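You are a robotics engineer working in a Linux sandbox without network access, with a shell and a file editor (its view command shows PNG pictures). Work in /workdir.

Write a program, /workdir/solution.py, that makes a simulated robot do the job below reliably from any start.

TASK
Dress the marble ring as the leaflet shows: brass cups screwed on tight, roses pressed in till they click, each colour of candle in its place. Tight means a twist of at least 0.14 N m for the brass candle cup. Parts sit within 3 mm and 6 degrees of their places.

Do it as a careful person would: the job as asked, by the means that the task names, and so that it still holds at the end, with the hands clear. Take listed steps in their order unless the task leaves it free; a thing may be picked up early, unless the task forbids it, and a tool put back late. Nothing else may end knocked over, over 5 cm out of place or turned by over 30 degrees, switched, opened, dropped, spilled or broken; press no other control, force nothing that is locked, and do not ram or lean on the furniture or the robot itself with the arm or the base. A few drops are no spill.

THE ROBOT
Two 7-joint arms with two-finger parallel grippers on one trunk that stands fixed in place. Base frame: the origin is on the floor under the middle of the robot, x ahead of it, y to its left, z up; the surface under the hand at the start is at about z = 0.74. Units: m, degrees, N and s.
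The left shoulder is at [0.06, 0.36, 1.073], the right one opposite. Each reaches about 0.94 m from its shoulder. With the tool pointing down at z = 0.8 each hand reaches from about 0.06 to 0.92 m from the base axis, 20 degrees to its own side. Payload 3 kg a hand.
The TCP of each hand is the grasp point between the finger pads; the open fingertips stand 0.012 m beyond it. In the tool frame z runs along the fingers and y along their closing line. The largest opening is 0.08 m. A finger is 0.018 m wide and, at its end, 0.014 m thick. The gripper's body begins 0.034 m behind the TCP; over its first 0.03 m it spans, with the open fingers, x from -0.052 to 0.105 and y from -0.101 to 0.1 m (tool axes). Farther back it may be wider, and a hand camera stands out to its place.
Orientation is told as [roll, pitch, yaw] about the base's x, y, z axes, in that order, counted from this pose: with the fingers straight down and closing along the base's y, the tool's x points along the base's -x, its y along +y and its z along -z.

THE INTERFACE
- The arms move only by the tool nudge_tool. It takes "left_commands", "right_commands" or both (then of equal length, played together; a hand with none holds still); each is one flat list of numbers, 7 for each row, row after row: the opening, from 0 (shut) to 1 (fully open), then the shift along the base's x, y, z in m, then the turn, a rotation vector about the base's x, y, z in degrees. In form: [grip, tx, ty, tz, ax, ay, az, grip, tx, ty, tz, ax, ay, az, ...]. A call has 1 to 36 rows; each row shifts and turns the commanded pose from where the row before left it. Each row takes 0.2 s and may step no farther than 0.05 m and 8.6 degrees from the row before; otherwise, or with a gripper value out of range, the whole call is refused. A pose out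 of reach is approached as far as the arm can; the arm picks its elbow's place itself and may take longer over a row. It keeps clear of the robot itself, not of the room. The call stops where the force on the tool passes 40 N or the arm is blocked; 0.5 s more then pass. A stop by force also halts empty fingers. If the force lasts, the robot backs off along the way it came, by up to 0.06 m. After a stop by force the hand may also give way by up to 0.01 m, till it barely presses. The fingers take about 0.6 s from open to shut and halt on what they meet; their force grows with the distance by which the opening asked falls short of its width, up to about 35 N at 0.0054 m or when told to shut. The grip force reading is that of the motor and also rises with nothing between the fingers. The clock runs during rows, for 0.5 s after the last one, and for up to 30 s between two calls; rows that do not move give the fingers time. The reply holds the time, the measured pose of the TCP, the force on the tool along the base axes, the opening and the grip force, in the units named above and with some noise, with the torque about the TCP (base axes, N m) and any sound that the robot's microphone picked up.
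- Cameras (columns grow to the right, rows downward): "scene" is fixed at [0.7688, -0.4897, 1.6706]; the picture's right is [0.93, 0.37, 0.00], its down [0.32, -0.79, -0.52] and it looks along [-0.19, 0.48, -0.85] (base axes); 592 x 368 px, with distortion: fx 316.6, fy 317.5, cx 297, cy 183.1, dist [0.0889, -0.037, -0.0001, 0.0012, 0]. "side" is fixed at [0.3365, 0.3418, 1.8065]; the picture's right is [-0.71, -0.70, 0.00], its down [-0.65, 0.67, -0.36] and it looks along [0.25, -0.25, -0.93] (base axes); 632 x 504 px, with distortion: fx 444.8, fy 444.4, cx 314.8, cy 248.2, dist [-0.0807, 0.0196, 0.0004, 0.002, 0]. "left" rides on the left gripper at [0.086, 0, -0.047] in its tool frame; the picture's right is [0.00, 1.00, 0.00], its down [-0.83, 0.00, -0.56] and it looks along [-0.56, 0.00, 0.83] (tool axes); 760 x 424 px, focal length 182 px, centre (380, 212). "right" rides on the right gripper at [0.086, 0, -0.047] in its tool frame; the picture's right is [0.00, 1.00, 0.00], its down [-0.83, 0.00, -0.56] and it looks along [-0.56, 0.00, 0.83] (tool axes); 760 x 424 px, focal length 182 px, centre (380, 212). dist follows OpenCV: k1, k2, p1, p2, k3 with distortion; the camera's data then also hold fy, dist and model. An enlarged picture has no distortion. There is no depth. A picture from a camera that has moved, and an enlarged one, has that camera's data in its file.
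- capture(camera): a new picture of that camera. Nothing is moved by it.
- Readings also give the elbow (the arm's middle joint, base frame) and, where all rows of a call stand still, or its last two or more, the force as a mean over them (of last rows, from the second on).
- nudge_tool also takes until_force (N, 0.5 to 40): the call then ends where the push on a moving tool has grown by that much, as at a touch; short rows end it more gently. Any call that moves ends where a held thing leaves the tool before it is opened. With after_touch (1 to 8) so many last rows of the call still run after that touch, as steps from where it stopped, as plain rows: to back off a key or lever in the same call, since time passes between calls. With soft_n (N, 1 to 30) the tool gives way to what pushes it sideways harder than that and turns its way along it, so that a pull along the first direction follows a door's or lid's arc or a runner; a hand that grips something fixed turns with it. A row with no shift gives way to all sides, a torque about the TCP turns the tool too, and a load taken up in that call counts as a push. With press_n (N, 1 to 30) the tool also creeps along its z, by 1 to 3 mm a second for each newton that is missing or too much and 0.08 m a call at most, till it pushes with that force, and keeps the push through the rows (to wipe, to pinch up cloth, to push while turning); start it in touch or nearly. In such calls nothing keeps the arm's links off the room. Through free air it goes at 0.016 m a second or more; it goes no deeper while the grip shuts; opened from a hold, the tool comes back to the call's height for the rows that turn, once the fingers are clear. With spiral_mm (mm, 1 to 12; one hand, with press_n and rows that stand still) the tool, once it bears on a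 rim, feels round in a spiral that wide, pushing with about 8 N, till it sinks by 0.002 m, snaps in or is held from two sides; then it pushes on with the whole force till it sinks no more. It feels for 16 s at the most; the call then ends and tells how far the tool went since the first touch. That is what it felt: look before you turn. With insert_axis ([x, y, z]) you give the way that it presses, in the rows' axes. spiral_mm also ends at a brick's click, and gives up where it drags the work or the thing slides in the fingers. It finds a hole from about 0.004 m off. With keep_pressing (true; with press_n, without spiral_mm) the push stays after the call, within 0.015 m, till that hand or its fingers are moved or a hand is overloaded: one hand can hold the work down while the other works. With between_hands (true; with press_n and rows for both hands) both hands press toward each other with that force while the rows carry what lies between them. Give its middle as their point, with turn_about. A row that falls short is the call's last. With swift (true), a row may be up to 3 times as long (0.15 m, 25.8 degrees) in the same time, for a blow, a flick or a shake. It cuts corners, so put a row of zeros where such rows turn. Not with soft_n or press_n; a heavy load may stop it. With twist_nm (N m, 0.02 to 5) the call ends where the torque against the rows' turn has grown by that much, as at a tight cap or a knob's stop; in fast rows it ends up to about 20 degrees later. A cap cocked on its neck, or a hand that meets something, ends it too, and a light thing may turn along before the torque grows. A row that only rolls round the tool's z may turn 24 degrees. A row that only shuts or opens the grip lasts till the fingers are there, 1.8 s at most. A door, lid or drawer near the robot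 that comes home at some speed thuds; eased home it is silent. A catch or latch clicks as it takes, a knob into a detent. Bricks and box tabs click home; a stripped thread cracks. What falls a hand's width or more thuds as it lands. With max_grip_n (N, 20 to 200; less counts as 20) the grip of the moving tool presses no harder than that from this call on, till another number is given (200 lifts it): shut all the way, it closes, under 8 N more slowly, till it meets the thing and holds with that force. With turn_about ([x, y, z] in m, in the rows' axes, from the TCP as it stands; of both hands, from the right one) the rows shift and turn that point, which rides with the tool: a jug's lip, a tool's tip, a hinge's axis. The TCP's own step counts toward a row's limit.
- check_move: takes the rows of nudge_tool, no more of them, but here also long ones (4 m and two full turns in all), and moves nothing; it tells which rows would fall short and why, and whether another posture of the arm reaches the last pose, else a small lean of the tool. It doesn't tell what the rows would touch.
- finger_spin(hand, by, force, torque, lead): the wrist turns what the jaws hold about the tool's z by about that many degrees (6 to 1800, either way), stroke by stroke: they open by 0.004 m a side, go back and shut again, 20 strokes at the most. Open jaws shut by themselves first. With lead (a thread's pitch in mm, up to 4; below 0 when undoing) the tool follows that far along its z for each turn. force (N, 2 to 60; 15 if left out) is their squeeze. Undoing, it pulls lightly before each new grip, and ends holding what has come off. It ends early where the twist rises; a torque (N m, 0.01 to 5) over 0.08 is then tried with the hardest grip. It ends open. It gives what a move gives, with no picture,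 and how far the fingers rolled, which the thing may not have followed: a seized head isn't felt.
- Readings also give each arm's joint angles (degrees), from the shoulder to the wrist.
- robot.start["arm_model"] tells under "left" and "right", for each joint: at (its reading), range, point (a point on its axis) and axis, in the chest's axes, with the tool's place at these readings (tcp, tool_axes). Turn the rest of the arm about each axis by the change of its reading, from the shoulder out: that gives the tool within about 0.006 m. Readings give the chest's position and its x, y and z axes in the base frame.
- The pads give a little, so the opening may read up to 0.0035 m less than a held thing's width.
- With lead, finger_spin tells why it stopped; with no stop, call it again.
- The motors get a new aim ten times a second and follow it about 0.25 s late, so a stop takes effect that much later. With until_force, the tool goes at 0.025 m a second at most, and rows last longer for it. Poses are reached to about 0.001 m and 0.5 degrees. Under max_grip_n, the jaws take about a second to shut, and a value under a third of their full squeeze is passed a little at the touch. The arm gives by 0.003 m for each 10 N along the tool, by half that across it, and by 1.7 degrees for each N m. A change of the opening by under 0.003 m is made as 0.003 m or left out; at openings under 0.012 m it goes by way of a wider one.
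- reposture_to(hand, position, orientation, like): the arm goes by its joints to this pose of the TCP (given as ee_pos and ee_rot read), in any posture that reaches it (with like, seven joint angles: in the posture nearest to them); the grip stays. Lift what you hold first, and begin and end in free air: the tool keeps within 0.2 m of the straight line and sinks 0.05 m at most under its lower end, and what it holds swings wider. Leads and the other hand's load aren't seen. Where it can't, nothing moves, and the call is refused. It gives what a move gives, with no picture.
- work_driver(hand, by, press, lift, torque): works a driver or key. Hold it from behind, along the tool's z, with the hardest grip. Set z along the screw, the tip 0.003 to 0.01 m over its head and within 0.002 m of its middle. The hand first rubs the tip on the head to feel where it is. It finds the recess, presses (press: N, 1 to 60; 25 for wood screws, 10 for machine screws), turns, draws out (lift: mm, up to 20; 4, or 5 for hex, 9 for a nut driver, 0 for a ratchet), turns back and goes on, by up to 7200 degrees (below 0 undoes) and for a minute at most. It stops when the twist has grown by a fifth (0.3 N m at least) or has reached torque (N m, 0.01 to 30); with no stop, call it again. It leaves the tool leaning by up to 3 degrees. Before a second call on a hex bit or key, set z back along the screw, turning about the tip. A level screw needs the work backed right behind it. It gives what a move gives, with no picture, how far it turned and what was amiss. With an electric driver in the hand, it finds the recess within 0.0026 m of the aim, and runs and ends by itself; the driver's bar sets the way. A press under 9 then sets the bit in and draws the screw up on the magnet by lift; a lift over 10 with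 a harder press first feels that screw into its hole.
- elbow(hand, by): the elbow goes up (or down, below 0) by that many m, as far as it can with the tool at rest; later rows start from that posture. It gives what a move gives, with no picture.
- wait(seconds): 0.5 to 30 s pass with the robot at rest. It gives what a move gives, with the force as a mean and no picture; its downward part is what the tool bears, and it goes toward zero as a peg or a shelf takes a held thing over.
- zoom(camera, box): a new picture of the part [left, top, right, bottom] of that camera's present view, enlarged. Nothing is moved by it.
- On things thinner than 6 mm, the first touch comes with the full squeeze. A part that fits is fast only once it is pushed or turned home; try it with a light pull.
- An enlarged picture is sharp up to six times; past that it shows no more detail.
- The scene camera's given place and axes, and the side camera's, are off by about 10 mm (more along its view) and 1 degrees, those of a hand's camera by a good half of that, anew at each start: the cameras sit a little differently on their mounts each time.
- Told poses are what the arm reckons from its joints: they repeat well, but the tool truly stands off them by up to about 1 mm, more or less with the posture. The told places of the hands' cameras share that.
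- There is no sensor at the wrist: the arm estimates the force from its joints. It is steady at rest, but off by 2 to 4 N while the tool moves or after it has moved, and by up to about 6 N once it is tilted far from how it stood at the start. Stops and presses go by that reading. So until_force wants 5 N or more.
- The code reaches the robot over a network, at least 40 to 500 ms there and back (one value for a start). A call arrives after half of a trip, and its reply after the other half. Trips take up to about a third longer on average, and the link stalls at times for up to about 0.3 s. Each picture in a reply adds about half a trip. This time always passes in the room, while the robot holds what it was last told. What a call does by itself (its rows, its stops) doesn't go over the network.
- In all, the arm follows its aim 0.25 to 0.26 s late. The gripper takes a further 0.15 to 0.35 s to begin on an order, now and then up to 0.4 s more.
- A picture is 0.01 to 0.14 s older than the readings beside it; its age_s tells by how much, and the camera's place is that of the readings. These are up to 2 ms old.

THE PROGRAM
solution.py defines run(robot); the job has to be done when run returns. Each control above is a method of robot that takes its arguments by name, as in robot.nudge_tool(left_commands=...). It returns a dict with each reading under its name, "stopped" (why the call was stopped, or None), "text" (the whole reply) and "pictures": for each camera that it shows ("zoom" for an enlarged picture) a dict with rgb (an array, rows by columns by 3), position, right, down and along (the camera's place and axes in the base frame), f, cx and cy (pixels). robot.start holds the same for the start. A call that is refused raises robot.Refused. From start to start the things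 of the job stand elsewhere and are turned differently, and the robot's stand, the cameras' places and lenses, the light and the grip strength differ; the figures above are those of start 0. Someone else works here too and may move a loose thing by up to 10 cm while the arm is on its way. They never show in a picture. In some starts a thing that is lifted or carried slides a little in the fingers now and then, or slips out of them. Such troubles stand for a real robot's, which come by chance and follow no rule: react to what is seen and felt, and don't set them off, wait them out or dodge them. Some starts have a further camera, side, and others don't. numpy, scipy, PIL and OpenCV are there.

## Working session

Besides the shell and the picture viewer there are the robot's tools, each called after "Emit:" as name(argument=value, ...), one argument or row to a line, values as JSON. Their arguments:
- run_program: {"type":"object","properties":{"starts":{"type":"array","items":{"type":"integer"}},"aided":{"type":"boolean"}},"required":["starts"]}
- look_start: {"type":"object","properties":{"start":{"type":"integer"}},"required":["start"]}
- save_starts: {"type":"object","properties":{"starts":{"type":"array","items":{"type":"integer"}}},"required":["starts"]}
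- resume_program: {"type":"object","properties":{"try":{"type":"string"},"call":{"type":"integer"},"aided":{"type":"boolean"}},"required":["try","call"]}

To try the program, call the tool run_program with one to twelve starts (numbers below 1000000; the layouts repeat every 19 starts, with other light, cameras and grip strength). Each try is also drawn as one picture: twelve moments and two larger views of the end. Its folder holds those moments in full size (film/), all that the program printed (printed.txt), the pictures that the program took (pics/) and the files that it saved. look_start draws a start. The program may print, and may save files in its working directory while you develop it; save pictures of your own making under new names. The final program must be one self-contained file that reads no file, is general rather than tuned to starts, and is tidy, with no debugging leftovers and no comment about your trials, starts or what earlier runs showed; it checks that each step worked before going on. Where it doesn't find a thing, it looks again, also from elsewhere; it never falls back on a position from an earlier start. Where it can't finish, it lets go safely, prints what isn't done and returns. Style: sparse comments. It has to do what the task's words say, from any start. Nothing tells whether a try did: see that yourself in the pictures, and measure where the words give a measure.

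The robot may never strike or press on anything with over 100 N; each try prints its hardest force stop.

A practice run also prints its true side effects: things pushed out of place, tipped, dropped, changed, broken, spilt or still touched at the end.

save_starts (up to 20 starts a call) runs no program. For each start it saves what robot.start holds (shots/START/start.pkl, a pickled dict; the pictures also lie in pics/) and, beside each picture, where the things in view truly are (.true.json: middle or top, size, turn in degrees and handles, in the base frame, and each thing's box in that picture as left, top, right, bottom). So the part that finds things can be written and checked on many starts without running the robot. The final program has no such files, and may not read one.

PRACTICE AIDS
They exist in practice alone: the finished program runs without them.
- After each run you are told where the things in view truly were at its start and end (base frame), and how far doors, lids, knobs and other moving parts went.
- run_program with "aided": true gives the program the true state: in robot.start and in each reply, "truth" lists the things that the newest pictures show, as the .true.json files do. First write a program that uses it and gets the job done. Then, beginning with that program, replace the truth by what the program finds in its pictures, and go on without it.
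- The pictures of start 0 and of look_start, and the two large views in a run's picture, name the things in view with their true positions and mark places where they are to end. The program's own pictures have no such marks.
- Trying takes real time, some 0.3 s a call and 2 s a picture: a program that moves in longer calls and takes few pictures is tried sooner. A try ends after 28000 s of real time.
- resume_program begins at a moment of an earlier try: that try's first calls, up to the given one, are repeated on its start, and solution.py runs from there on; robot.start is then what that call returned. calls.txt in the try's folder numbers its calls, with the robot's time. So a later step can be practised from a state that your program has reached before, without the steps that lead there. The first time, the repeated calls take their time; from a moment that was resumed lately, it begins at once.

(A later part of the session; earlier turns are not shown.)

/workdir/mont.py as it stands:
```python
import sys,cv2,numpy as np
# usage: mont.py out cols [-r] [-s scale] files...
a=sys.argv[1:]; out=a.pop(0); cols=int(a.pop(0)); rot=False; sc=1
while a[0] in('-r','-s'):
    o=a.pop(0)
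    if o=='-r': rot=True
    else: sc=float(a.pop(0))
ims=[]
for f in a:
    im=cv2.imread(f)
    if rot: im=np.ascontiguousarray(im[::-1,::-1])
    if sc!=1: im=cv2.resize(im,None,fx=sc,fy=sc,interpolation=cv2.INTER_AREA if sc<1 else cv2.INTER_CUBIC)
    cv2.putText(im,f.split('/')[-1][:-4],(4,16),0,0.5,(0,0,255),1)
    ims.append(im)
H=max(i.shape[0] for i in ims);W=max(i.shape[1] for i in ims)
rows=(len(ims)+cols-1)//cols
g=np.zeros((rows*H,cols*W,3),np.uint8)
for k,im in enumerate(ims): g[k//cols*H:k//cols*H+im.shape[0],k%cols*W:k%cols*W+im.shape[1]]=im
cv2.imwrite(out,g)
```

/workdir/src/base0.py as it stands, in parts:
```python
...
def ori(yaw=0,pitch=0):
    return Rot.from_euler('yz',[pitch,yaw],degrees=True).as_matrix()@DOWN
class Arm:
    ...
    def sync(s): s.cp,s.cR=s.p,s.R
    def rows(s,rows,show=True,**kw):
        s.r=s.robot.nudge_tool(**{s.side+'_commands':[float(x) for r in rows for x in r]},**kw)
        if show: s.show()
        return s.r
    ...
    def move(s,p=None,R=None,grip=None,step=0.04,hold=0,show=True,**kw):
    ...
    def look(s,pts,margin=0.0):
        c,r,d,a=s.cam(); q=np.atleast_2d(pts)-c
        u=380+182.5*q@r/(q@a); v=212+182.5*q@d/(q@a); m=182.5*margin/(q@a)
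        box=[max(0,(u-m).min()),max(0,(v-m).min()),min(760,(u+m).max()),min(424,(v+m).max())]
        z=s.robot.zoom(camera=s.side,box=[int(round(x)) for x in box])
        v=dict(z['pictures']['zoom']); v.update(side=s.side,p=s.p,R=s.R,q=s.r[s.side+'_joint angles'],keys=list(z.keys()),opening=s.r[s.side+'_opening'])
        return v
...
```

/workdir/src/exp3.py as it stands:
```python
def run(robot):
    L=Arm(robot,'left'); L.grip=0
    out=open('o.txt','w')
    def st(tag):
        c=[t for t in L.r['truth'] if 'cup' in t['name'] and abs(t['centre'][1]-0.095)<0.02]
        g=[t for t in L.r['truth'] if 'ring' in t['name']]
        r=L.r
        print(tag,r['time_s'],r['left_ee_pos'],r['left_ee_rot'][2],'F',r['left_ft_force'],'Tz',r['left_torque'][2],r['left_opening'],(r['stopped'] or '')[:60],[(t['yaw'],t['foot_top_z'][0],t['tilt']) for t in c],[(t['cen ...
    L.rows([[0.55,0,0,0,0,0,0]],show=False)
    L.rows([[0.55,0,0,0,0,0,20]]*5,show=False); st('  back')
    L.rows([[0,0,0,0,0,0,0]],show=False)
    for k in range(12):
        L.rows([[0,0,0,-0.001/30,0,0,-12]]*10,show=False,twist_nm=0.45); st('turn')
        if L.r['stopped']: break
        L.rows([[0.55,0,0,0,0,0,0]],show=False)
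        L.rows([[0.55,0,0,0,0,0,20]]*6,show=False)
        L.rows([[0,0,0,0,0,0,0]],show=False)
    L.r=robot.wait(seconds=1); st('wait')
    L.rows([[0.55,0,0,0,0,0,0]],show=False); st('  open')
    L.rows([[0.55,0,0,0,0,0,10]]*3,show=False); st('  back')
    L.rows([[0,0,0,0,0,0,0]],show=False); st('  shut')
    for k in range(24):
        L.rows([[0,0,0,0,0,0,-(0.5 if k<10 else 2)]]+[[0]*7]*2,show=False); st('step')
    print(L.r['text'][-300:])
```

Emit:
resume_program(
  try="runs/007_start0",
  call=68,
  aided=true,
)

```text
start 0: the program ran to its end; ended at 177 s after 48 calls; force stops 0; side effects: cr cup0 is still touched; picture: runs/008_start0/film.png
truly, at the start (base frame, m): red dinner candle middle [0.488, -0.057, 0.776], turned -133.0 degrees; yellow dinner candle middle [0.666, -0.12, 0.796], turned -72.0 degrees; green dinner candle middle [0.717, -0.28, 0.806], turned -72.0 degrees; purple dinner candle middle [0.683, -0.173, 0.816], turned -72.0 degrees; brass candle cup middle [0.654, 0.186, 0.755], turned 174.0 degrees; brass candle cup middle [0.657, 0.341, 0.755], turned -123.0 degrees; brass candle cup middle [0.649, -0.386, 0.755], turned -143.0 degrees; brass candle cup middle [0.818, -0.275, 0.755], turned 80.0 degrees; pink wax rose middle [0.721, 0.507, 0.757], turned 48.0 degrees; pink wax rose middle [0.659, 0.434, 0.757], turned 80.0 degrees; pink wax rose middle [0.502, 0.197, 0.757], turned 166.0 degrees; pink wax rose middle [0.615, 0.26, 0.757], turned -11.0 degrees; candle block middle [0.692, -0.2, 0.757], turned -72.0 degrees; rose rack middle [0.73, 0.3, 0.75], turned -90.0 degrees; yellow wax cake wedge middle [0.625, -0.465, 0.763], turned 110.0 degrees; marble ring middle [0.684, 0.04, 0.756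], turned -90.0 degrees
truly, at the end (base frame, m): red dinner candle middle [0.488, -0.057, 0.776], turned -133.0 degrees; yellow dinner candle middle [0.666, -0.12, 0.796], turned -72.0 degrees; green dinner candle middle [0.717, -0.28, 0.806], turned -72.0 degrees; purple dinner candle middle [0.683, -0.173, 0.816], turned -72.0 degrees; brass candle cup middle [0.635, 0.096, 0.779], turned 171.0 degrees; brass candle cup middle [0.657, 0.341, 0.755], turned -123.0 degrees; brass candle cup middle [0.649, -0.386, 0.755], turned -143.0 degrees; brass candle cup middle [0.818, -0.275, 0.755], turned 80.0 degrees; pink wax rose middle [0.721, 0.507, 0.757], turned 48.0 degrees; pink wax rose middle [0.659, 0.434, 0.757], turned 80.0 degrees; pink wax rose middle [0.502, 0.197, 0.757], turned 166.0 degrees; pink wax rose middle [0.615, 0.26, 0.757], turned -11.0 degrees; marble ring middle [0.681, 0.039, 0.756], turned -93.0 degrees; rose rack middle [0.73, 0.3, 0.75], turned -90.0 degrees; candle block middle [0.692, -0.2, 0.757], turned -72.0 degrees; leaflet middle [0.957, 0.171, 0.873], turned -96.0 degrees
ight_grasp_force: 0.1
right_joint angles: [-2.8, -34.6, -11.5, 154.4, -7.6, 60.0, -8.5]
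right_elbow: [-0.0541, -0.3711, 1.379]
left joints allow a turn about the tool's z of: [230.0, -160.0]
chest position: [0.0, -0.0002, 1.0729]
chest axes: [[1.0, 0.0, 0.0], [0.0, 1.0, 0.0001], [0.0, -0.0001, 1.0]]
```

```bash
cd /workdir; cut -c1-220 runs/008_start0/o.txt
```

```text
  back 105.4 [0.6339, 0.0951, 0.7872] 1.4 F [0.5, 0.1, -1.0] Tz -0.07 0.0439  [(-71.0, 0.765, 0)] [([0.683, 0.04], -90.0)] []
turn 110.9 [0.634, 0.0951, 0.7872] -119.5 F [-0.9, 0.4, -0.6] Tz -0.13 0.0295  [(169.0, 0.765, 0)] [([0.683, 0.04], -90.0)] []
turn 118.7 [0.634, 0.0951, 0.7877] -119.4 F [-0.1, 0.9, -1.0] Tz -0.22 0.0295  [(49.0, 0.765, 0)] [([0.683, 0.04], -90.0)] []
turn 126.2 [0.6341, 0.0951, 0.7875] -119.2 F [-0.3, 1.9, -0.2] Tz 0.04 0.0295  [(-71.0, 0.764, 0)] [([0.683, 0.04], -90.0)] []
turn 133.7 [0.6336, 0.0941, 0.7875] -119.1 F [-0.3, -2.6, -0.1] Tz 0.22 0.0295  [(174.0, 0.764, 0)] [([0.683, 0.04], -90.0)] []
turn 140.3 [0.6348, 0.0968, 0.7876] -33.2 F [0.9, -1.7, -1.0] Tz 0.08 0.0299 stopped in row 4 (left hand): the torque grew by the amount  [(180.0, 0.764, 0)] [([0.681, 0.039], -93.0)] []
wait 142.0 [0.6348, 0.0968, 0.7876] -33.2 F [-0.1, -1.0, -0.8] Tz 0.06 0.0295  [(180.0, 0.764, 0)] [([0.681, 0.039], -93.0)] []
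  open 143.1 [0.6349, 0.0968, 0.7876] -33.2 F [0.5, -0.9, -0.9] Tz 0.14 0.0436  [(180.0, 0.764, 0)] [([0.681, 0.039], -93.0)] []
  back 144.4 [0.6351, 0.0969, 0.7877] -3.0 F [-0.6, -0.5, -0.2] Tz 0.1 0.0436  [(180.0, 0.764, 0)] [([0.681, 0.039], -93.0)] []
  shut 146.2 [0.6351, 0.0968, 0.788] -2.9 F [-0.7, -0.7, -0.4] Tz 0.09 0.0295  [(180.0, 0.764, 0)] [([0.681, 0.039], -93.0)] []
step 147.5 [0.6351, 0.0968, 0.788] -3.1 F [-2.0, 0.4, -0.2] Tz 0.33 0.0295  [(179.0, 0.764, 0)] [([0.681, 0.039], -93.0)] []
step 148.8 [0.6351, 0.0968, 0.788] -3.8 F [0.4, -0.4, -0.4] Tz 0.21 0.0295  [(179.0, 0.764, 0)] [([0.681, 0.039], -93.0)] []
step 150.1 [0.6351, 0.0968, 0.788] -4.0 F [-0.3, -0.4, -0.4] Tz 0.29 0.0295  [(179.0, 0.764, 0)] [([0.681, 0.039], -93.0)] []
step 151.4 [0.6351, 0.0967, 0.788] -4.6 F [-1.4, 0.7, -0.8] Tz 0.23 0.0295  [(178.0, 0.764, 0)] [([0.681, 0.039], -93.0)] []
step 152.7 [0.6351, 0.0968, 0.788] -5.3 F [-0.9, 0.5, -0.8] Tz 0.13 0.0295  [(178.0, 0.764, 0)] [([0.681, 0.039], -93.0)] []
step 154.0 [0.6351, 0.0968, 0.788] -5.3 F [-0.8, 0.4, -0.8] Tz 0.08 0.0295  [(178.0, 0.764, 0)] [([0.681, 0.039], -93.0)] []
step 155.3 [0.6351, 0.0968, 0.788] -6.0 F [-0.1, 0.5, -0.9] Tz 0.17 0.0295  [(177.0, 0.764, 0)] [([0.681, 0.039], -93.0)] []
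step 156.6 [0.6351, 0.0968, 0.788] -6.6 F [-0.4, 0.5, -0.6] Tz 0.24 0.0295  [(176.0, 0.764, 0)] [([0.681, 0.039], -93.0)] []
step 157.8 [0.6351, 0.0967, 0.788] -7.3 F [-1.4, 1.2, -0.5] Tz 0.21 0.0295  [(176.0, 0.764, 0)] [([0.681, 0.039], -93.0)] []
step 159.1 [0.6351, 0.0967, 0.788] -7.4 F [0.1, 0.7, -0.3] Tz 0.11 0.0295  [(176.0, 0.764, 0)] [([0.681, 0.039], -93.0)] []
step 160.4 [0.6351, 0.0968, 0.7881] -9.6 F [-0.9, 0.5, -0.3] Tz 0.27 0.0295  [(174.0, 0.764, 0)] [([0.681, 0.039], -93.0)] []
step 161.7 [0.635, 0.0968, 0.7881] -11.7 F [-1.7, -0.2, 0.5] Tz 0.35 0.0295  [(172.0, 0.764, 0)] [([0.681, 0.039], -93.0)] []
step 163.0 [0.6346, 0.0969, 0.7881] -13.4 F [-1.9, -0.4, -0.8] Tz 0.25 0.0295  [(172.0, 0.764, 0)] [([0.681, 0.039], -93.0)] []
step 164.3 [0.6346, 0.0969, 0.7881] -15.3 F [-2.9, -0.5, -0.6] Tz 0.32 0.0295  [(171.0, 0.764, 0)] [([0.681, 0.039], -93.0)] []
step 165.6 [0.635, 0.0967, 0.7881] -17.5 F [-1.4, -0.6, 1.2] Tz 0.17 0.0295  [(171.0, 0.764, 0)] [([0.681, 0.039], -93.0)] []
step 166.9 [0.635, 0.0967, 0.7881] -19.4 F [-1.5, 0.5, 1.9] Tz 0.45 0.0295  [(171.0, 0.764, 0)] [([0.681, 0.039], -93.0)] []
step 168.1 [0.6352, 0.0966, 0.7881] -21.3 F [-1.1, 0.8, 2.6] Tz 0.41 0.0292  [(171.0, 0.764, 0)] [([0.681, 0.039], -93.0)] []
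step 169.4 [0.6353, 0.0964, 0.7884] -23.4 F [-0.9, -0.6, 2.8] Tz 0.27 0.0295  [(171.0, 0.764, 0)] [([0.681, 0.039], -93.0)] []
step 170.7 [0.6355, 0.0962, 0.7884] -25.3 F [-1.0, -0.4, 3.4] Tz 0.19 0.0295  [(171.0, 0.764, 0)] [([0.681, 0.039], -93.0)] []
step 172.0 [0.6352, 0.0964, 0.7884] -27.6 F [-0.2, -1.7, 2.2] Tz 0.2 0.0295  [(171.0, 0.764, 0)] [([0.681, 0.039], -93.0)] []
step 173.3 [0.6354, 0.0962, 0.7884] -29.6 F [0.0, -1.1, 2.0] Tz 0.29 0.0295  [(171.0, 0.764, 0)] [([0.681, 0.039], -93.0)] []
step 174.5 [0.6352, 0.0964, 0.7884] -31.6 F [1.3, -3.5, 2.2] Tz 0.4 0.0295  [(171.0, 0.764, 0)] [([0.681, 0.039], -93.0)] []
step 175.8 [0.6351, 0.0964, 0.7884] -33.5 F [-1.1, -0.7, 2.7] Tz 0.54 0.0295  [(171.0, 0.764, 0)] [([0.681, 0.039], -93.0)] []
step 177.1 [0.6353, 0.0963, 0.7884] -35.5 F [0.2, -3.1, 2.2] Tz 0.43 0.0295  [(171.0, 0.764, 0)] [([0.681, 0.039], -93.0)] []
```

```bash
cd /workdir; python3 - <<'E'
s=open('src/exp3.py').read()
a=s.index('    L.rows([[0.55,0,0,0,0,0,0]],show=False)')
s=s[:a]+'''    def back(y):
        L.sync(); cur=L.r['left_ee_rot'][2]; d=y-cur
        if cur>100: d+=360
        n=int(abs(d)//20+1)
        L.rows([[0.58,0,0,0,0,0,d/n]]*n,show=False)
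    for y,by in [(None,60),(40,90),(-100,90),(-30,120),(0,150),(60,60),(20,100),(20,100),(20,100),(20,100),(20,100),(20,100),(20,100)]:
        if y is not None: back(y)
        L.r=robot.finger_spin(hand='left',by=by,force=20,torque=0.25,lead=1.0); st(f"from {y} by {by} {L.r['fingers rolled']} {L.r['strokes']} j7 {L.r['left_joint angles'][6]}")
        if L.r['stopped']: break
    for k in range(2):
        back(20)
        L.r=robot.finger_spin(hand='left',by=60,force=20,torque=0.25,lead=1.0); st(f"again {L.r['fingers rolled']} {L.r['strokes']}")
    back(20)
    L.rows([[0,0,0,0,0,0,0]],show=False); st('  shut')
    for k in range(10):
        L.rows([[0,0,0,0,0,0,-2]],show=False); st('step')
'''
open('src/exp3.py','w').write(s)
E
cat src/base0.py src/exp3.py > solution.py
```

```text
(no output)
```

Emit:
resume_program(
  try="runs/006_start0",
  call=16,
  aided=true,
)

```text
start 0: the program ran to its end; ended at 190 s after 39 calls; force stops 0; side effects: cr cup0 is still touched; picture: runs/009_start0/film.png
truly, at the start (base frame, m): red dinner candle middle [0.488, -0.057, 0.776], turned -133.0 degrees; yellow dinner candle middle [0.666, -0.12, 0.796], turned -72.0 degrees; green dinner candle middle [0.717, -0.28, 0.806], turned -72.0 degrees; purple dinner candle middle [0.683, -0.173, 0.816], turned -72.0 degrees; brass candle cup middle [0.654, 0.186, 0.755], turned 174.0 degrees; brass candle cup middle [0.657, 0.341, 0.755], turned -123.0 degrees; brass candle cup middle [0.649, -0.386, 0.755], turned -143.0 degrees; brass candle cup middle [0.818, -0.275, 0.755], turned 80.0 degrees; pink wax rose middle [0.721, 0.507, 0.757], turned 48.0 degrees; pink wax rose middle [0.659, 0.434, 0.757], turned 80.0 degrees; pink wax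 rose middle [0.502, 0.197, 0.757], turned 166.0 degrees; pink wax rose middle [0.615, 0.26, 0.757], turned -11.0 degrees; candle block middle [0.692, -0.2, 0.757], turned -72.0 degrees; rose rack middle [0.73, 0.3, 0.75], turned -90.0 degrees; yellow wax cake wedge middle [0.625, -0.465, 0.763], turned 110.0 degrees; marble ring middle [0.684, 0.04, 0.756], turned -90.0 degrees
truly, at the end (base frame, m): red dinner candle middle [0.488, -0.057, 0.776], turned -133.0 degrees; yellow dinner candle middle [0.666, -0.12, 0.796], turned -72.0 degrees; green dinner candle middle [0.717, -0.28, 0.806], turned -72.0 degrees; purple dinner candle middle [0.683, -0.173, 0.816], turned -72.0 degrees; brass candle cup middle [0.634, 0.096, 0.779], turned 173.0 degrees; brass candle cup middle [0.657, 0.341, 0.755], turned -123.0 degrees; brass candle cup middle [0.649, -0.386, 0.755], turned -143.0 degrees; brass candle cup middle [0.818, -0.275, 0.755], turned 80.0 degrees; pink wax rose middle [0.721, 0.507, 0.757], turned 48.0 degrees; pink wax rose middle [0.659, 0.434, 0.757], turned 80.0 degrees; pink wax rose middle [0.502, 0.197, 0.757], turned 166.0 degrees; pink wax rose middle [0.615, 0.26, 0.757], turned -11.0 degrees; marble ring middle [0.683, 0.041, 0.756], turned -90.0 degrees; rose rack middle [0.73, 0.3, 0.75], turned -90.0 degrees; candle block middle [0.692, -0.2, 0.757], turned -72.0 degrees; leaflet middle [0.957, 0.171, 0.873], turned -96.0 degrees
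```

```bash
cd /workdir; cut -c1-250 runs/009_start0/o.txt
```

```text
from None by 60 60.0 1 j7 -23.2 29.6 [0.6343, 0.0954, 0.7876] -60.0 F [0.0, -0.3, 0.3] Tz 0.07 0.0457  [(113.0, 0.767, 0)] [([0.683, 0.04], -90.0)] []
from 40 by 90 90.0 2 j7 -14.9 39.7 [0.6345, 0.0952, 0.7871] -50.1 F [-0.7, -0.1, -0.5] Tz -0.12 0.0457  [(23.0, 0.767, 0)] [([0.683, 0.04], -90.0)] []
from -100 by 90 90.0 2 j7 -140.1 49.5 [0.634, 0.0952, 0.7873] 169.9 F [-0.4, -0.1, 0.1] Tz 0.05 0.0457  [(-67.0, 0.766, 0)] [([0.683, 0.04], -90.0)] []
from -30 by 120 120.0 2 j7 -104.1 60.8 [0.6341, 0.0953, 0.7867] -149.9 F [0.4, -0.2, 0.4] Tz 0.08 0.0457  [(173.0, 0.766, 0)] [([0.683, 0.04], -90.0)] []
from 0 by 150 150.0 2 j7 -104.1 72.0 [0.6341, 0.0951, 0.7873] -150.0 F [-0.9, 0.0, 0.6] Tz 0.1 0.0457  [(23.0, 0.766, 0)] [([0.683, 0.04], -90.0)] []
from 60 by 60 60.0 1 j7 26.2 82.2 [0.6335, 0.0955, 0.7874] 0.0 F [-0.6, -1.0, 0.1] Tz -0.06 0.0457  [(-37.0, 0.766, 0)] [([0.683, 0.04], -90.0)] []
from 20 by 100 100.0 2 j7 -42.9 91.8 [0.6337, 0.0958, 0.7872] -80.1 F [0.1, -0.2, -1.1] Tz -0.01 0.0457  [(-137.0, 0.765, 0)] [([0.683, 0.04], -90.0)] []
from 20 by 100 100.0 2 j7 -42.5 102.2 [0.6339, 0.0954, 0.7866] -79.7 F [-0.8, 0.1, 0.0] Tz 0.07 0.0457  [(123.0, 0.765, 0)] [([0.683, 0.04], -90.0)] []
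from 20 by 100 100.0 2 j7 -42.9 112.4 [0.6338, 0.0957, 0.7861] -80.2 F [0.2, -1.4, -0.5] Tz 0.09 0.0457  [(23.0, 0.765, 0)] [([0.683, 0.04], -90.0)] []
from 20 by 100 100.0 2 j7 -42.9 122.6 [0.6338, 0.0957, 0.7859] -80.0 F [-1.0, -0.9, -0.5] Tz 0.06 0.0457  [(-77.0, 0.764, 0)] [([0.683, 0.04], -90.0)] []
from 20 by 100 100.0 2 j7 -43.0 132.7 [0.6338, 0.0955, 0.7861] -80.0 F [-1.5, -0.1, -0.3] Tz -0.11 0.0457  [(-177.0, 0.764, 0)] [([0.683, 0.04], -90.0)] []
from 20 by 100 17.0 2 j7 25.0 149.1 [0.6339, 0.0959, 0.7866] -1.4 F [0.1, 0.1, -0.1] Tz -0.22 0.0457 the twist at the wrist rose to the torque asked for [(177.0, 0.764, 0)] [([0.683, 0.04], -90.0)] []
again 2.0 2 164.0 [0.6339, 0.096, 0.7867] 10.5 F [-0.4, -0.5, -0.2] Tz -0.06 0.0457 the twist at the wrist rose to the torque asked for [(174.0, 0.764, 0)] [([0.683, 0.04], -90.0)] []
again 2.0 2 178.5 [0.6344, 0.0963, 0.7867] 13.6 F [-1.0, -0.2, -0.6] Tz 0.02 0.0468 the twist at the wrist rose to the torque asked for [(174.0, 0.764, 0)] [([0.683, 0.041], -90.0)] []
  shut 181.2 [0.6345, 0.0963, 0.7864] 19.9 F [-0.4, -0.2, -0.9] Tz -0.02 0.0295  [(174.0, 0.764, 0)] [([0.683, 0.041], -90.0)] []
step 182.1 [0.6346, 0.0963, 0.7864] 18.8 F [-0.7, -1.4, -1.2] Tz 0.4 0.0295  [(173.0, 0.764, 0)] [([0.683, 0.041], -90.0)] []
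step 183.0 [0.635, 0.0964, 0.7864] 16.6 F [1.7, -0.9, -0.7] Tz 0.25 0.0295  [(173.0, 0.764, 0)] [([0.683, 0.041], -90.0)] []
step 183.8 [0.6345, 0.0962, 0.7864] 14.7 F [1.4, -0.3, -0.4] Tz 0.47 0.0295  [(173.0, 0.764, 0)] [([0.683, 0.041], -90.0)] []
step 184.7 [0.6341, 0.0961, 0.7864] 12.9 F [-0.3, 0.3, -1.0] Tz 0.48 0.0295  [(173.0, 0.764, 0)] [([0.683, 0.041], -90.0)] []
step 185.6 [0.6345, 0.0962, 0.7865] 11.1 F [0.4, -1.2, -0.6] Tz 0.51 0.0295  [(173.0, 0.764, 0)] [([0.683, 0.041], -90.0)] []
step 186.5 [0.634, 0.0961, 0.7865] 8.9 F [-1.3, -0.7, -0.2] Tz 0.57 0.0295  [(173.0, 0.764, 0)] [([0.683, 0.041], -90.0)] []
step 187.4 [0.6344, 0.0961, 0.7865] 6.9 F [0.8, -0.1, -0.5] Tz 0.49 0.0295  [(173.0, 0.764, 0)] [([0.683, 0.041], -90.0)] []
step 188.4 [0.634, 0.096, 0.7867] 4.6 F [-2.9, 0.0, -0.5] Tz 0.31 0.0295  [(173.0, 0.764, 0)] [([0.683, 0.041], -90.0)] []
step 189.2 [0.6344, 0.0961, 0.7867] 2.7 F [-1.1, -0.2, 0.8] Tz 0.42 0.0295  [(173.0, 0.764, 0)] [([0.683, 0.041], -90.0)] []
step 190.1 [0.6339, 0.096, 0.7867] 0.6 F [-1.8, -1.0, 0.5] Tz 0.38 0.0295  [(173.0, 0.764, 0)] [([0.683, 0.041], -90.0)] []
```

```bash
cd /workdir; tail -1 runs/009_start0/calls.txt; cat > src/exp4.py <<'E'
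def run(robot):
    import sys
    sys.stdout=open('o.txt','w',buffering=1)
    L=Arm(robot,'left')
    def tr(n): print([(t['centre'],t['foot_top_z'],t['tilt']) for t in L.r['truth'] if n in t['name'] and np.hypot(*(np.array(t['centre'])-L.p)[:2])<0.05],[(t['centre'],t['yaw']) for t in L.r['truth'] if 'ring' in t['name']])
    L.move(grip=0.65,show=False); L.move(L.cp+[0,0,0.08],ori(),show=False)
    ring=np.array([0.6893,0.0405,0.764])
    rose=np.array([0.502,0.197,0.761])
    hole=ring+0.078*np.array([-1,0,0])
    log=[]
    L.move(rose+[0,0,0.10],ori(),grip=0.65,show=False)
    L.move(rose+[0,0,0.03],hold=2); log.append(L.look(rose,0.03))
    L.move(rose,hold=2,step=0.015); log.append(L.look(L.p,0.03))
    L.move(grip=0); log.append(L.look(L.p,0.03)); tr('rose')
    L.move(rose+[0,0,0.08],hold=2); log.append(L.look(L.p,0.03)); tr('rose')
    L.move(hole+[0,0,0.07],ori(-60))
    L.move(hole+[0,0,0.025],hold=2,step=0.01); log.append(L.look(L.p-[0,0,0.015],0.035)); tr('rose')
    L.move(hole+[0,0,0.0],step=0.002,until_force=6); log.append(L.look(L.p-[0,0,0.015],0.035)); tr('rose')
    for k in range(7):
        L.move(L.cp-[0,0,0.0012],hold=3); tr('rose')
        if L.r['left_ft_force'][2]>25: break
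    log.append(L.look(L.p-[0,0,0.015],0.035))
    L.move(grip=0.6); tr('rose'); L.move(L.cp+[0,0,0.03]); log.append(L.look(L.p-[0,0,0.035],0.035)); tr('rose')
    L.move(L.cp+[0,0,0.08],ori(),show=False)
    c=np.array([0.488,-0.057,0.79]); cup=np.array([0.634,0.096,0.794])
    L.move(c+[0,0,0.08],show=False)
    L.move(c,hold=2); log.append(L.look(L.p-[0,0,0.015],0.05))
    L.move(grip=0); tr('red'); L.move(c+[0,0,0.1]); log.append(L.look(L.p-[0,0,0.015],0.05))
    L.move(cup+[0,0,0.08],show=False); L.move(cup+[0,0,0.055],hold=2); log.append(L.look(L.p-[0,0,0.03],0.05)); tr('red')
    L.move(cup+[0,0,0.02],step=0.002,until_force=6); tr('red')
    for k in range(9):
        L.move(L.cp-[0,0,0.0012],hold=3); tr('red')
        if L.r['left_ft_force'][2]>20: break
    log.append(L.look(L.p-[0,0,0.03],0.05))
    L.move(grip=0.6); tr('red'); L.move(L.cp+[0,0,0.05]); log.append(L.look(cup,0.05)); tr('red')
    pickle.dump(log,open('log.pkl','wb'))
E
cat src/base0.py src/exp4.py > solution.py
```

```text
55 190.1 s nudge_tool
```

Emit:
resume_program(
  try="runs/009_start0",
  call=55,
  aided=true,
)

```text
start 0: the program ran to its end; ended at 257 s after 51 calls; force stops 0; side effects: none; picture: runs/010_start0/film.png
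truly, at the start (base frame, m): red dinner candle middle [0.488, -0.057, 0.776], turned -133.0 degrees; yellow dinner candle middle [0.666, -0.12, 0.796], turned -72.0 degrees; green dinner candle middle [0.717, -0.28, 0.806], turned -72.0 degrees; purple dinner candle middle [0.683, -0.173, 0.816], turned -72.0 degrees; brass candle cup middle [0.654, 0.186, 0.755], turned 174.0 degrees; brass candle cup middle [0.657, 0.341, 0.755], turned -123.0 degrees; brass candle cup middle [0.649, -0.386, 0.755], turned -143.0 degrees; brass candle cup middle [0.818, -0.275, 0.755], turned 80.0 degrees; pink wax rose middle [0.721, 0.507, 0.757], turned 48.0 degrees; pink wax rose middle [0.659, 0.434, 0.757], turned 80.0 degrees; pink wax rose middle [0.502, 0.197, 0.757], turned 166.0 degrees; pink wax rose middle [0.615, 0.26, 0.757], turned -11.0 degrees; candle block middle [0.692, -0.2, 0.757], turned -72.0 degrees; rose rack middle [0.73, 0.3, 0.75], turned -90.0 degrees; yellow wax cake wedge middle [0.625, -0.465, 0.763], turned 110.0 degrees; marble ring middle [0.684, 0.04, 0.756], turned -90.0 degrees
truly, at the end (base frame, m): red dinner candle middle [0.634, 0.096, 0.813], turned -134.0 degrees; yellow dinner candle middle [0.666, -0.12, 0.796], turned -72.0 degrees; green dinner candle middle [0.717, -0.28, 0.806], turned -72.0 degrees; purple dinner candle middle [0.683, -0.173, 0.816], turned -72.0 degrees; brass candle cup middle [0.634, 0.096, 0.779], turned 173.0 degrees; brass candle cup middle [0.657, 0.341, 0.755], turned -123.0 degrees; brass candle cup middle [0.649, -0.386, 0.755], turned -143.0 degrees; brass candle cup middle [0.818, -0.275, 0.755], turned 80.0 degrees; pink wax rose middle [0.721, 0.507, 0.757], turned 48.0 degrees; pink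 wax rose middle [0.659, 0.434, 0.757], turned 80.0 degrees; pink wax rose middle [0.611, 0.04, 0.77], turned 106.0 degrees; pink wax rose middle [0.615, 0.26, 0.757], turned -11.0 degrees; marble ring middle [0.682, 0.04, 0.756], turned -90.0 degrees; rose rack middle [0.73, 0.3, 0.75], turned -90.0 degrees; candle block middle [0.692, -0.2, 0.757], turned -72.0 degrees; leaflet middle [0.957, 0.171, 0.873], turned -96.0 degrees
```

```bash
cd /workdir; sed 's/T \[[^]]*\]//' runs/010_start0/o.txt | cut -c1-200;  python3 mont.py v/a.jpg 4 -r -s 0.6 runs/010_start0/pics/*zoom.png
```

```text
 t 195.8 [0.5018, 0.1977, 0.7908] [0.0, 0.0, -0.5] F [-0.5, 0.1, 0.0]  o 0.0515 0.1 None []
 t 197.8 [0.5022, 0.1973, 0.7614] [0.0, 0.0, -0.4] F [-0.3, -0.5, -0.2]  o 0.0515 0.1 None []
 t 200.0 [0.5022, 0.1973, 0.7614] [0.0, -0.1, -0.4] F [-0.4, -0.5, -0.2]  o 0.0295 35.1 None []
[([0.502, 0.197, 0.757], [0.74, 0.775], 1)] [([0.683, 0.041, 0.756], -90.0)]
 t 201.8 [0.5024, 0.1968, 0.8407] [0.0, 0.0, -0.4] F [-0.5, 0.0, -1.3]  o 0.0295 34.6 None []
[([0.502, 0.197, 0.837], [0.819, 0.854], 1)] [([0.683, 0.041, 0.756], -90.0)]
 t 204.4 [0.6115, 0.04, 0.834] [0.2, 0.1, -60.5] F [-0.4, 0.1, -0.8]  o 0.0295 34.8 None []
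 t 206.5 [0.612, 0.0404, 0.7891] [0.2, 0.0, -60.4] F [-0.9, -1.0, 0.0]  o 0.0295 34.8 None []
[([0.612, 0.041, 0.785], [0.768, 0.802], 1)] [([0.683, 0.041, 0.756], -90.0)]
 t 209.4 [0.6116, 0.0404, 0.7757] [0.1, 0.0, -60.4] F [-0.6, -0.3, -0.4]  o 0.0295 34.9 stopped in row 10 (left hand): the force on the tool changed by as much as was asked; the commanded pose now lie
[([0.612, 0.041, 0.772], [0.755, 0.789], 1)] [([0.683, 0.041, 0.756], -90.0)]
 t 211.2 [0.6117, 0.0404, 0.7757] [0.1, 0.0, -60.4] F [-0.8, 0.1, 2.7]  o 0.0295 34.2 None []
[([0.612, 0.041, 0.772], [0.755, 0.789], 1)] [([0.683, 0.041, 0.756], -90.0)]
 t 212.7 [0.6117, 0.0404, 0.7757] [0.0, 0.0, -60.4] F [-1.1, 0.6, 4.4]  o 0.0295 34.3 None []
[([0.612, 0.041, 0.772], [0.755, 0.789], 1)] [([0.683, 0.041, 0.756], -90.0)]
 t 214.2 [0.6117, 0.0404, 0.7756] [0.0, 0.0, -60.4] F [-2.8, 1.7, 8.5]  o 0.0295 34.2 None []
[([0.612, 0.041, 0.772], [0.754, 0.789], 1)] [([0.683, 0.041, 0.756], -90.0)]
 t 215.7 [0.6117, 0.0404, 0.7756] [0.0, 0.0, -60.4] F [-3.7, 2.1, 10.6]  o 0.0295 34.3 None []
[([0.612, 0.041, 0.772], [0.754, 0.789], 1)] [([0.683, 0.041, 0.756], -90.0)]
 t 217.1 [0.6117, 0.0404, 0.7756] [0.0, 0.0, -60.4] F [-4.6, 2.8, 12.7]  o 0.0295 34.4 None []
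[([0.612, 0.041, 0.772], [0.754, 0.789], 1)] [([0.683, 0.041, 0.756], -90.0)]
 t 218.6 [0.6117, 0.0404, 0.7756] [0.0, 0.0, -60.4] F [-5.4, 3.3, 14.8]  o 0.0295 33.6 None []
[([0.612, 0.041, 0.772], [0.754, 0.789], 1)] [([0.683, 0.041, 0.756], -90.0)]
 t 220.1 [0.6117, 0.0404, 0.7756] [0.0, 0.0, -60.5] F [-6.3, 3.9, 16.9]  o 0.0295 34.6 None []
[([0.612, 0.041, 0.772], [0.754, 0.789], 1)] [([0.683, 0.041, 0.756], -90.0)]
 t 222.6 [0.6124, 0.0411, 0.777] [-0.1, -0.1, -60.4] F [1.1, 2.1, 1.9]  o 0.0472 0.0 None []
[([0.611, 0.04, 0.77], [0.753, 0.787], 0)] [([0.682, 0.04, 0.756], -90.0)]
 t 223.6 [0.6118, 0.0401, 0.7972] [0.0, 0.0, -60.5] F [-1.2, 0.4, -0.7]  o 0.0475 0.0 None []
[([0.611, 0.04, 0.77], [0.753, 0.787], 0)] [([0.682, 0.04, 0.756], -90.0)]
 t 229.2 [0.4884, -0.0576, 0.7905] [0.1, -0.1, -0.2] F [-0.8, -0.9, 0.0]  o 0.0475 0.0 None []
 t 230.9 [0.4884, -0.0576, 0.7906] [0.0, -0.1, -0.2] F [-0.9, -0.8, 0.1]  o 0.0194 35.0 None []
[([0.487, -0.058, 0.777], [0.74, 0.813], 1)] [([0.682, 0.04, 0.756], -90.0)]
 t 232.2 [0.4879, -0.0568, 0.8899] [0.1, -0.1, -0.2] F [-0.7, -0.3, -1.7]  o 0.0194 35.2 None []
 t 235.7 [0.6339, 0.0957, 0.8487] [0.0, -0.1, -0.2] F [0.6, 0.1, -1.2]  o 0.0194 34.3 None []
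[([0.633, 0.096, 0.835], [0.798, 0.872], 1)] [([0.682, 0.04, 0.756], -90.0)]
 t 239.5 [0.6342, 0.0958, 0.8263] [0.0, -0.1, -0.2] F [0.4, 0.5, -0.1]  o 0.0194 35.2 stopped in row 14 (left hand): the force on the tool changed by as much as was asked; the commanded pose now lies 
[([0.633, 0.096, 0.813], [0.776, 0.849], 1)] [([0.682, 0.04, 0.756], -90.0)]
 t 241.1 [0.6343, 0.0958, 0.8263] [0.0, -0.1, -0.2] F [0.0, 0.8, 2.4]  o 0.0194 35.4 None []
[([0.633, 0.096, 0.813], [0.776, 0.849], 1)] [([0.682, 0.04, 0.756], -90.0)]
 t 242.6 [0.6344, 0.0958, 0.8263] [0.0, -0.1, -0.2] F [-0.6, 1.2, 4.3]  o 0.0194 34.8 None []
[([0.633, 0.096, 0.813], [0.776, 0.849], 1)] [([0.682, 0.04, 0.756], -90.0)]
 t 244.1 [0.6346, 0.0957, 0.8263] [0.0, -0.1, -0.2] F [-1.2, 1.5, 6.3]  o 0.0194 35.0 None []
[([0.634, 0.095, 0.813], [0.776, 0.849], 1)] [([0.682, 0.04, 0.756], -90.0)]
 t 245.6 [0.6346, 0.0954, 0.8262] [0.0, -0.2, -0.1] F [-1.3, 2.9, 8.8]  o 0.0194 34.1 None []
[([0.634, 0.095, 0.813], [0.776, 0.849], 1)] [([0.682, 0.04, 0.756], -90.0)]
 t 247.1 [0.6351, 0.0954, 0.8263] [-0.2, -0.2, -0.2] F [-2.1, 1.2, 11.0]  o 0.0194 35.5 None []
[([0.634, 0.095, 0.812], [0.776, 0.849], 1)] [([0.682, 0.04, 0.756], -90.0)]
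 t 248.5 [0.6351, 0.0952, 0.8263] [-0.1, -0.3, -0.2] F [-1.2, 1.8, 12.6]  o 0.0194 34.5 None []
[([0.634, 0.095, 0.812], [0.776, 0.849], 1)] [([0.682, 0.04, 0.756], -90.0)]
 t 250.0 [0.6353, 0.0951, 0.8263] [-0.1, -0.3, -0.2] F [-1.7, 2.0, 14.5]  o 0.0194 34.7 None []
[([0.634, 0.095, 0.812], [0.776, 0.849], 1)] [([0.682, 0.04, 0.756], -90.0)]
 t 251.6 [0.6354, 0.095, 0.8262] [-0.1, -0.3, -0.2] F [-2.5, 2.6, 16.7]  o 0.0194 35.2 None []
[([0.634, 0.095, 0.812], [0.776, 0.849], 1)] [([0.682, 0.04, 0.756], -90.0)]
 t 253.1 [0.6355, 0.095, 0.8262] [-0.1, -0.3, -0.1] F [-3.6, 3.0, 18.8]  o 0.0194 34.9 None []
[([0.634, 0.095, 0.812], [0.776, 0.849], 1)] [([0.682, 0.04, 0.756], -90.0)]
 t 255.5 [0.6354, 0.0952, 0.8264] [0.0, -0.1, -0.2] F [-0.8, 0.6, 0.0]  o 0.0475 0.1 None []
[([0.634, 0.096, 0.813], [0.776, 0.849], 0)] [([0.682, 0.04, 0.756], -90.0)]
 t 256.6 [0.6333, 0.0959, 0.8658] [0.0, -0.2, -0.2] F [-0.8, -0.5, -1.5]  o 0.0475 0.0 None []
[([0.634, 0.096, 0.813], [0.776, 0.849], 0)] [([0.682, 0.04, 0.756], -90.0)]
```

View /workdir/v/a.jpg

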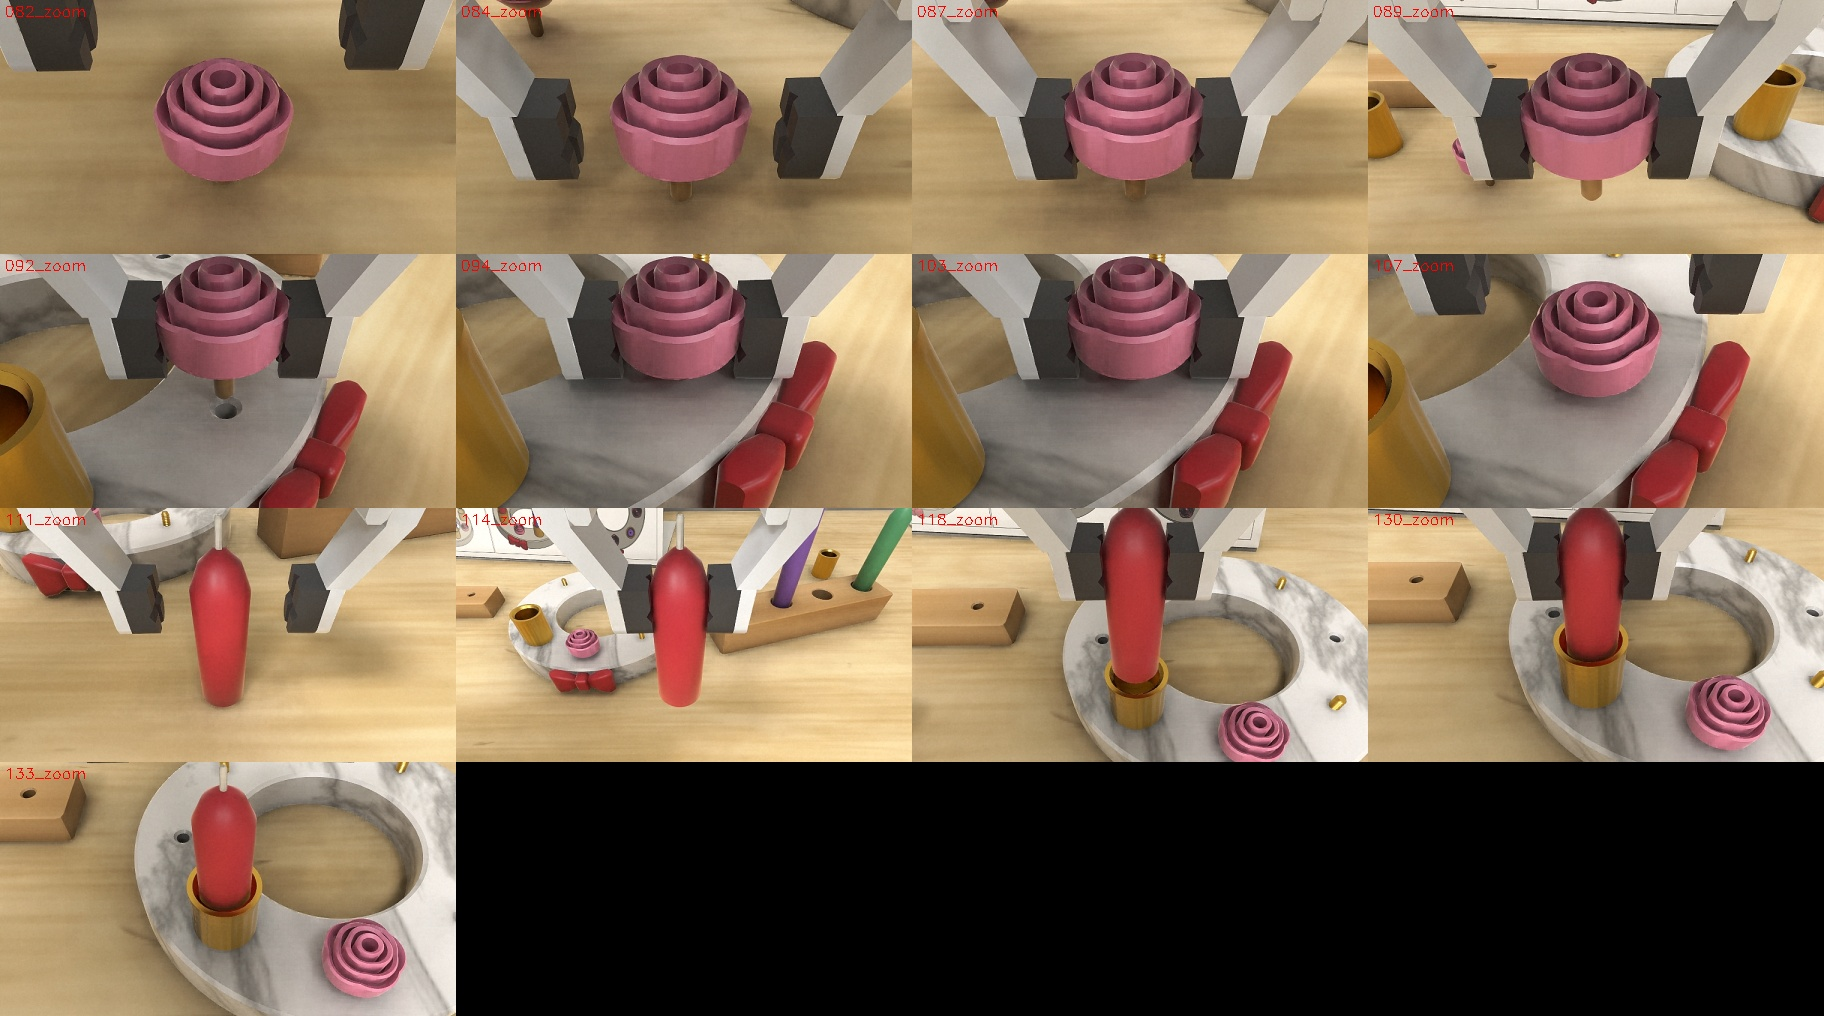

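```bash
cd /workdir; tail -1 runs/010_start0/calls.txt; python3 - <<'E'
s=open('src/exp4.py').read()
a=s.index('    L.move(grip=0.65,show=False)')
s=s[:a]+'''    ring=np.array([0.6885,0.0403,0.764]); log=[]
    L.move(L.cp+[0,0,0.04],show=False)
    hole=np.array([0.611,0.040,0.764])
    L.move(hole+[0,0,0.13],ori(-60),grip=0,show=False)
    L.move(hole+[0,0,0.045],show=False,hold=2)
    L.move(hole+[0,0,0.025],step=0.002,until_force=5); tr('rose')
    for k in range(10):
        L.move(L.cp-[0,0,0.0015],hold=3); tr('rose')
        if L.r['left_ft_force'][2]>22: break
    L.move(hole+[0,0,0.14],show=False); tr('rose')
    rose=np.array([0.615,0.26,0.767]); hole=ring+0.078*np.array([0,1,0])
    L.move(rose+[0,0,0.13],ori(-120),grip=0.65,show=False)
    L.move(rose+[0,0,0.03],hold=2,show=False)
    L.move(rose,hold=2,step=0.015,show=False)
    L.move(grip=0); log.append(L.look(L.p,0.03)); tr('rose')
    L.move(rose+[0,0,0.13],hold=2,show=False)
    L.move(hole+[0,0,0.13],ori(-135),show=False)
    L.move(hole+[0,0,0.031],hold=2,step=0.02); log.append(L.look(L.p-[0,0,0.015],0.035)); tr('rose')
    L.move(hole+[0,0,0.0],step=0.002,until_force=5); tr('rose')
    for n in (6,10,14,18,22):
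        L.rows([[0]*7]*10,press_n=n); tr('rose')
    log.append(L.look(L.p-[0,0,0.015],0.035))
    L.sync()
    for k in range(5):
        L.move(L.cp+[0,0,0.001],hold=3); tr('rose')
    L.move(grip=0.6); tr('rose'); L.move(L.cp+[0,0,0.03]); log.append(L.look(L.p-[0,0,0.035],0.035)); tr('rose')
    pickle.dump(log,open('log.pkl','wb'))
'''
open('src/exp5.py','w').write(s)
E
cat src/base0.py src/exp5.py > solution.py
```

```text
106 256.8 s zoom
```

Emit:
resume_program(
  try="runs/010_start0",
  call=106,
  aided=true,
)

```text
start 0: the program ran to its end; ended at 319 s after 37 calls; force stops 0; side effects: none; picture: runs/011_start0/film.png
truly, at the start (base frame, m): red dinner candle middle [0.488, -0.057, 0.776], turned -133.0 degrees; yellow dinner candle middle [0.666, -0.12, 0.796], turned -72.0 degrees; green dinner candle middle [0.717, -0.28, 0.806], turned -72.0 degrees; purple dinner candle middle [0.683, -0.173, 0.816], turned -72.0 degrees; brass candle cup middle [0.654, 0.186, 0.755], turned 174.0 degrees; brass candle cup middle [0.657, 0.341, 0.755], turned -123.0 degrees; brass candle cup middle [0.649, -0.386, 0.755], turned -143.0 degrees; brass candle cup middle [0.818, -0.275, 0.755], turned 80.0 degrees; pink wax rose middle [0.721, 0.507, 0.757], turned 48.0 degrees; pink wax rose middle [0.659, 0.434, 0.757], turned 80.0 degrees; pink wax rose middle [0.502, 0.197, 0.757], turned 166.0 degrees; pink wax rose middle [0.615, 0.26, 0.757], turned -11.0 degrees; candle block middle [0.692, -0.2, 0.757], turned -72.0 degrees; rose rack middle [0.73, 0.3, 0.75], turned -90.0 degrees; yellow wax cake wedge middle [0.625, -0.465, 0.763], turned 110.0 degrees; marble ring middle [0.684, 0.04, 0.756], turned -90.0 degrees
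truly, at the end (base frame, m): red dinner candle middle [0.634, 0.095, 0.813], turned -133.0 degrees; yellow dinner candle middle [0.666, -0.12, 0.796], turned -72.0 degrees; green dinner candle middle [0.717, -0.28, 0.806], turned -72.0 degrees; purple dinner candle middle [0.683, -0.173, 0.816], turned -72.0 degrees; brass candle cup middle [0.634, 0.096, 0.779], turned 173.0 degrees; brass candle cup middle [0.657, 0.341, 0.755], turned -123.0 degrees; brass candle cup middle [0.649, -0.386, 0.755], turned -143.0 degrees; brass candle cup middle [0.818, -0.275, 0.755], turned 80.0 degrees; pink wax rose middle [0.721, 0.507, 0.757], turned 48.0 degrees; pink wax rose middle [0.659, 0.434, 0.757], turned 80.0 degrees; pink wax rose middle [0.611, 0.041, 0.769], turned 108.0 degrees; pink wax rose middle [0.689, 0.118, 0.769], turned -27.0 degrees; marble ring middle [0.682, 0.04, 0.756], turned -90.0 degrees; rose rack middle [0.73, 0.3, 0.75], turned -90.0 degrees; leaflet middle [0.957, 0.171, 0.873], turned -96.0 degrees; candle block middle [0.692, -0.2, 0.757], turned -72.0 degrees
```

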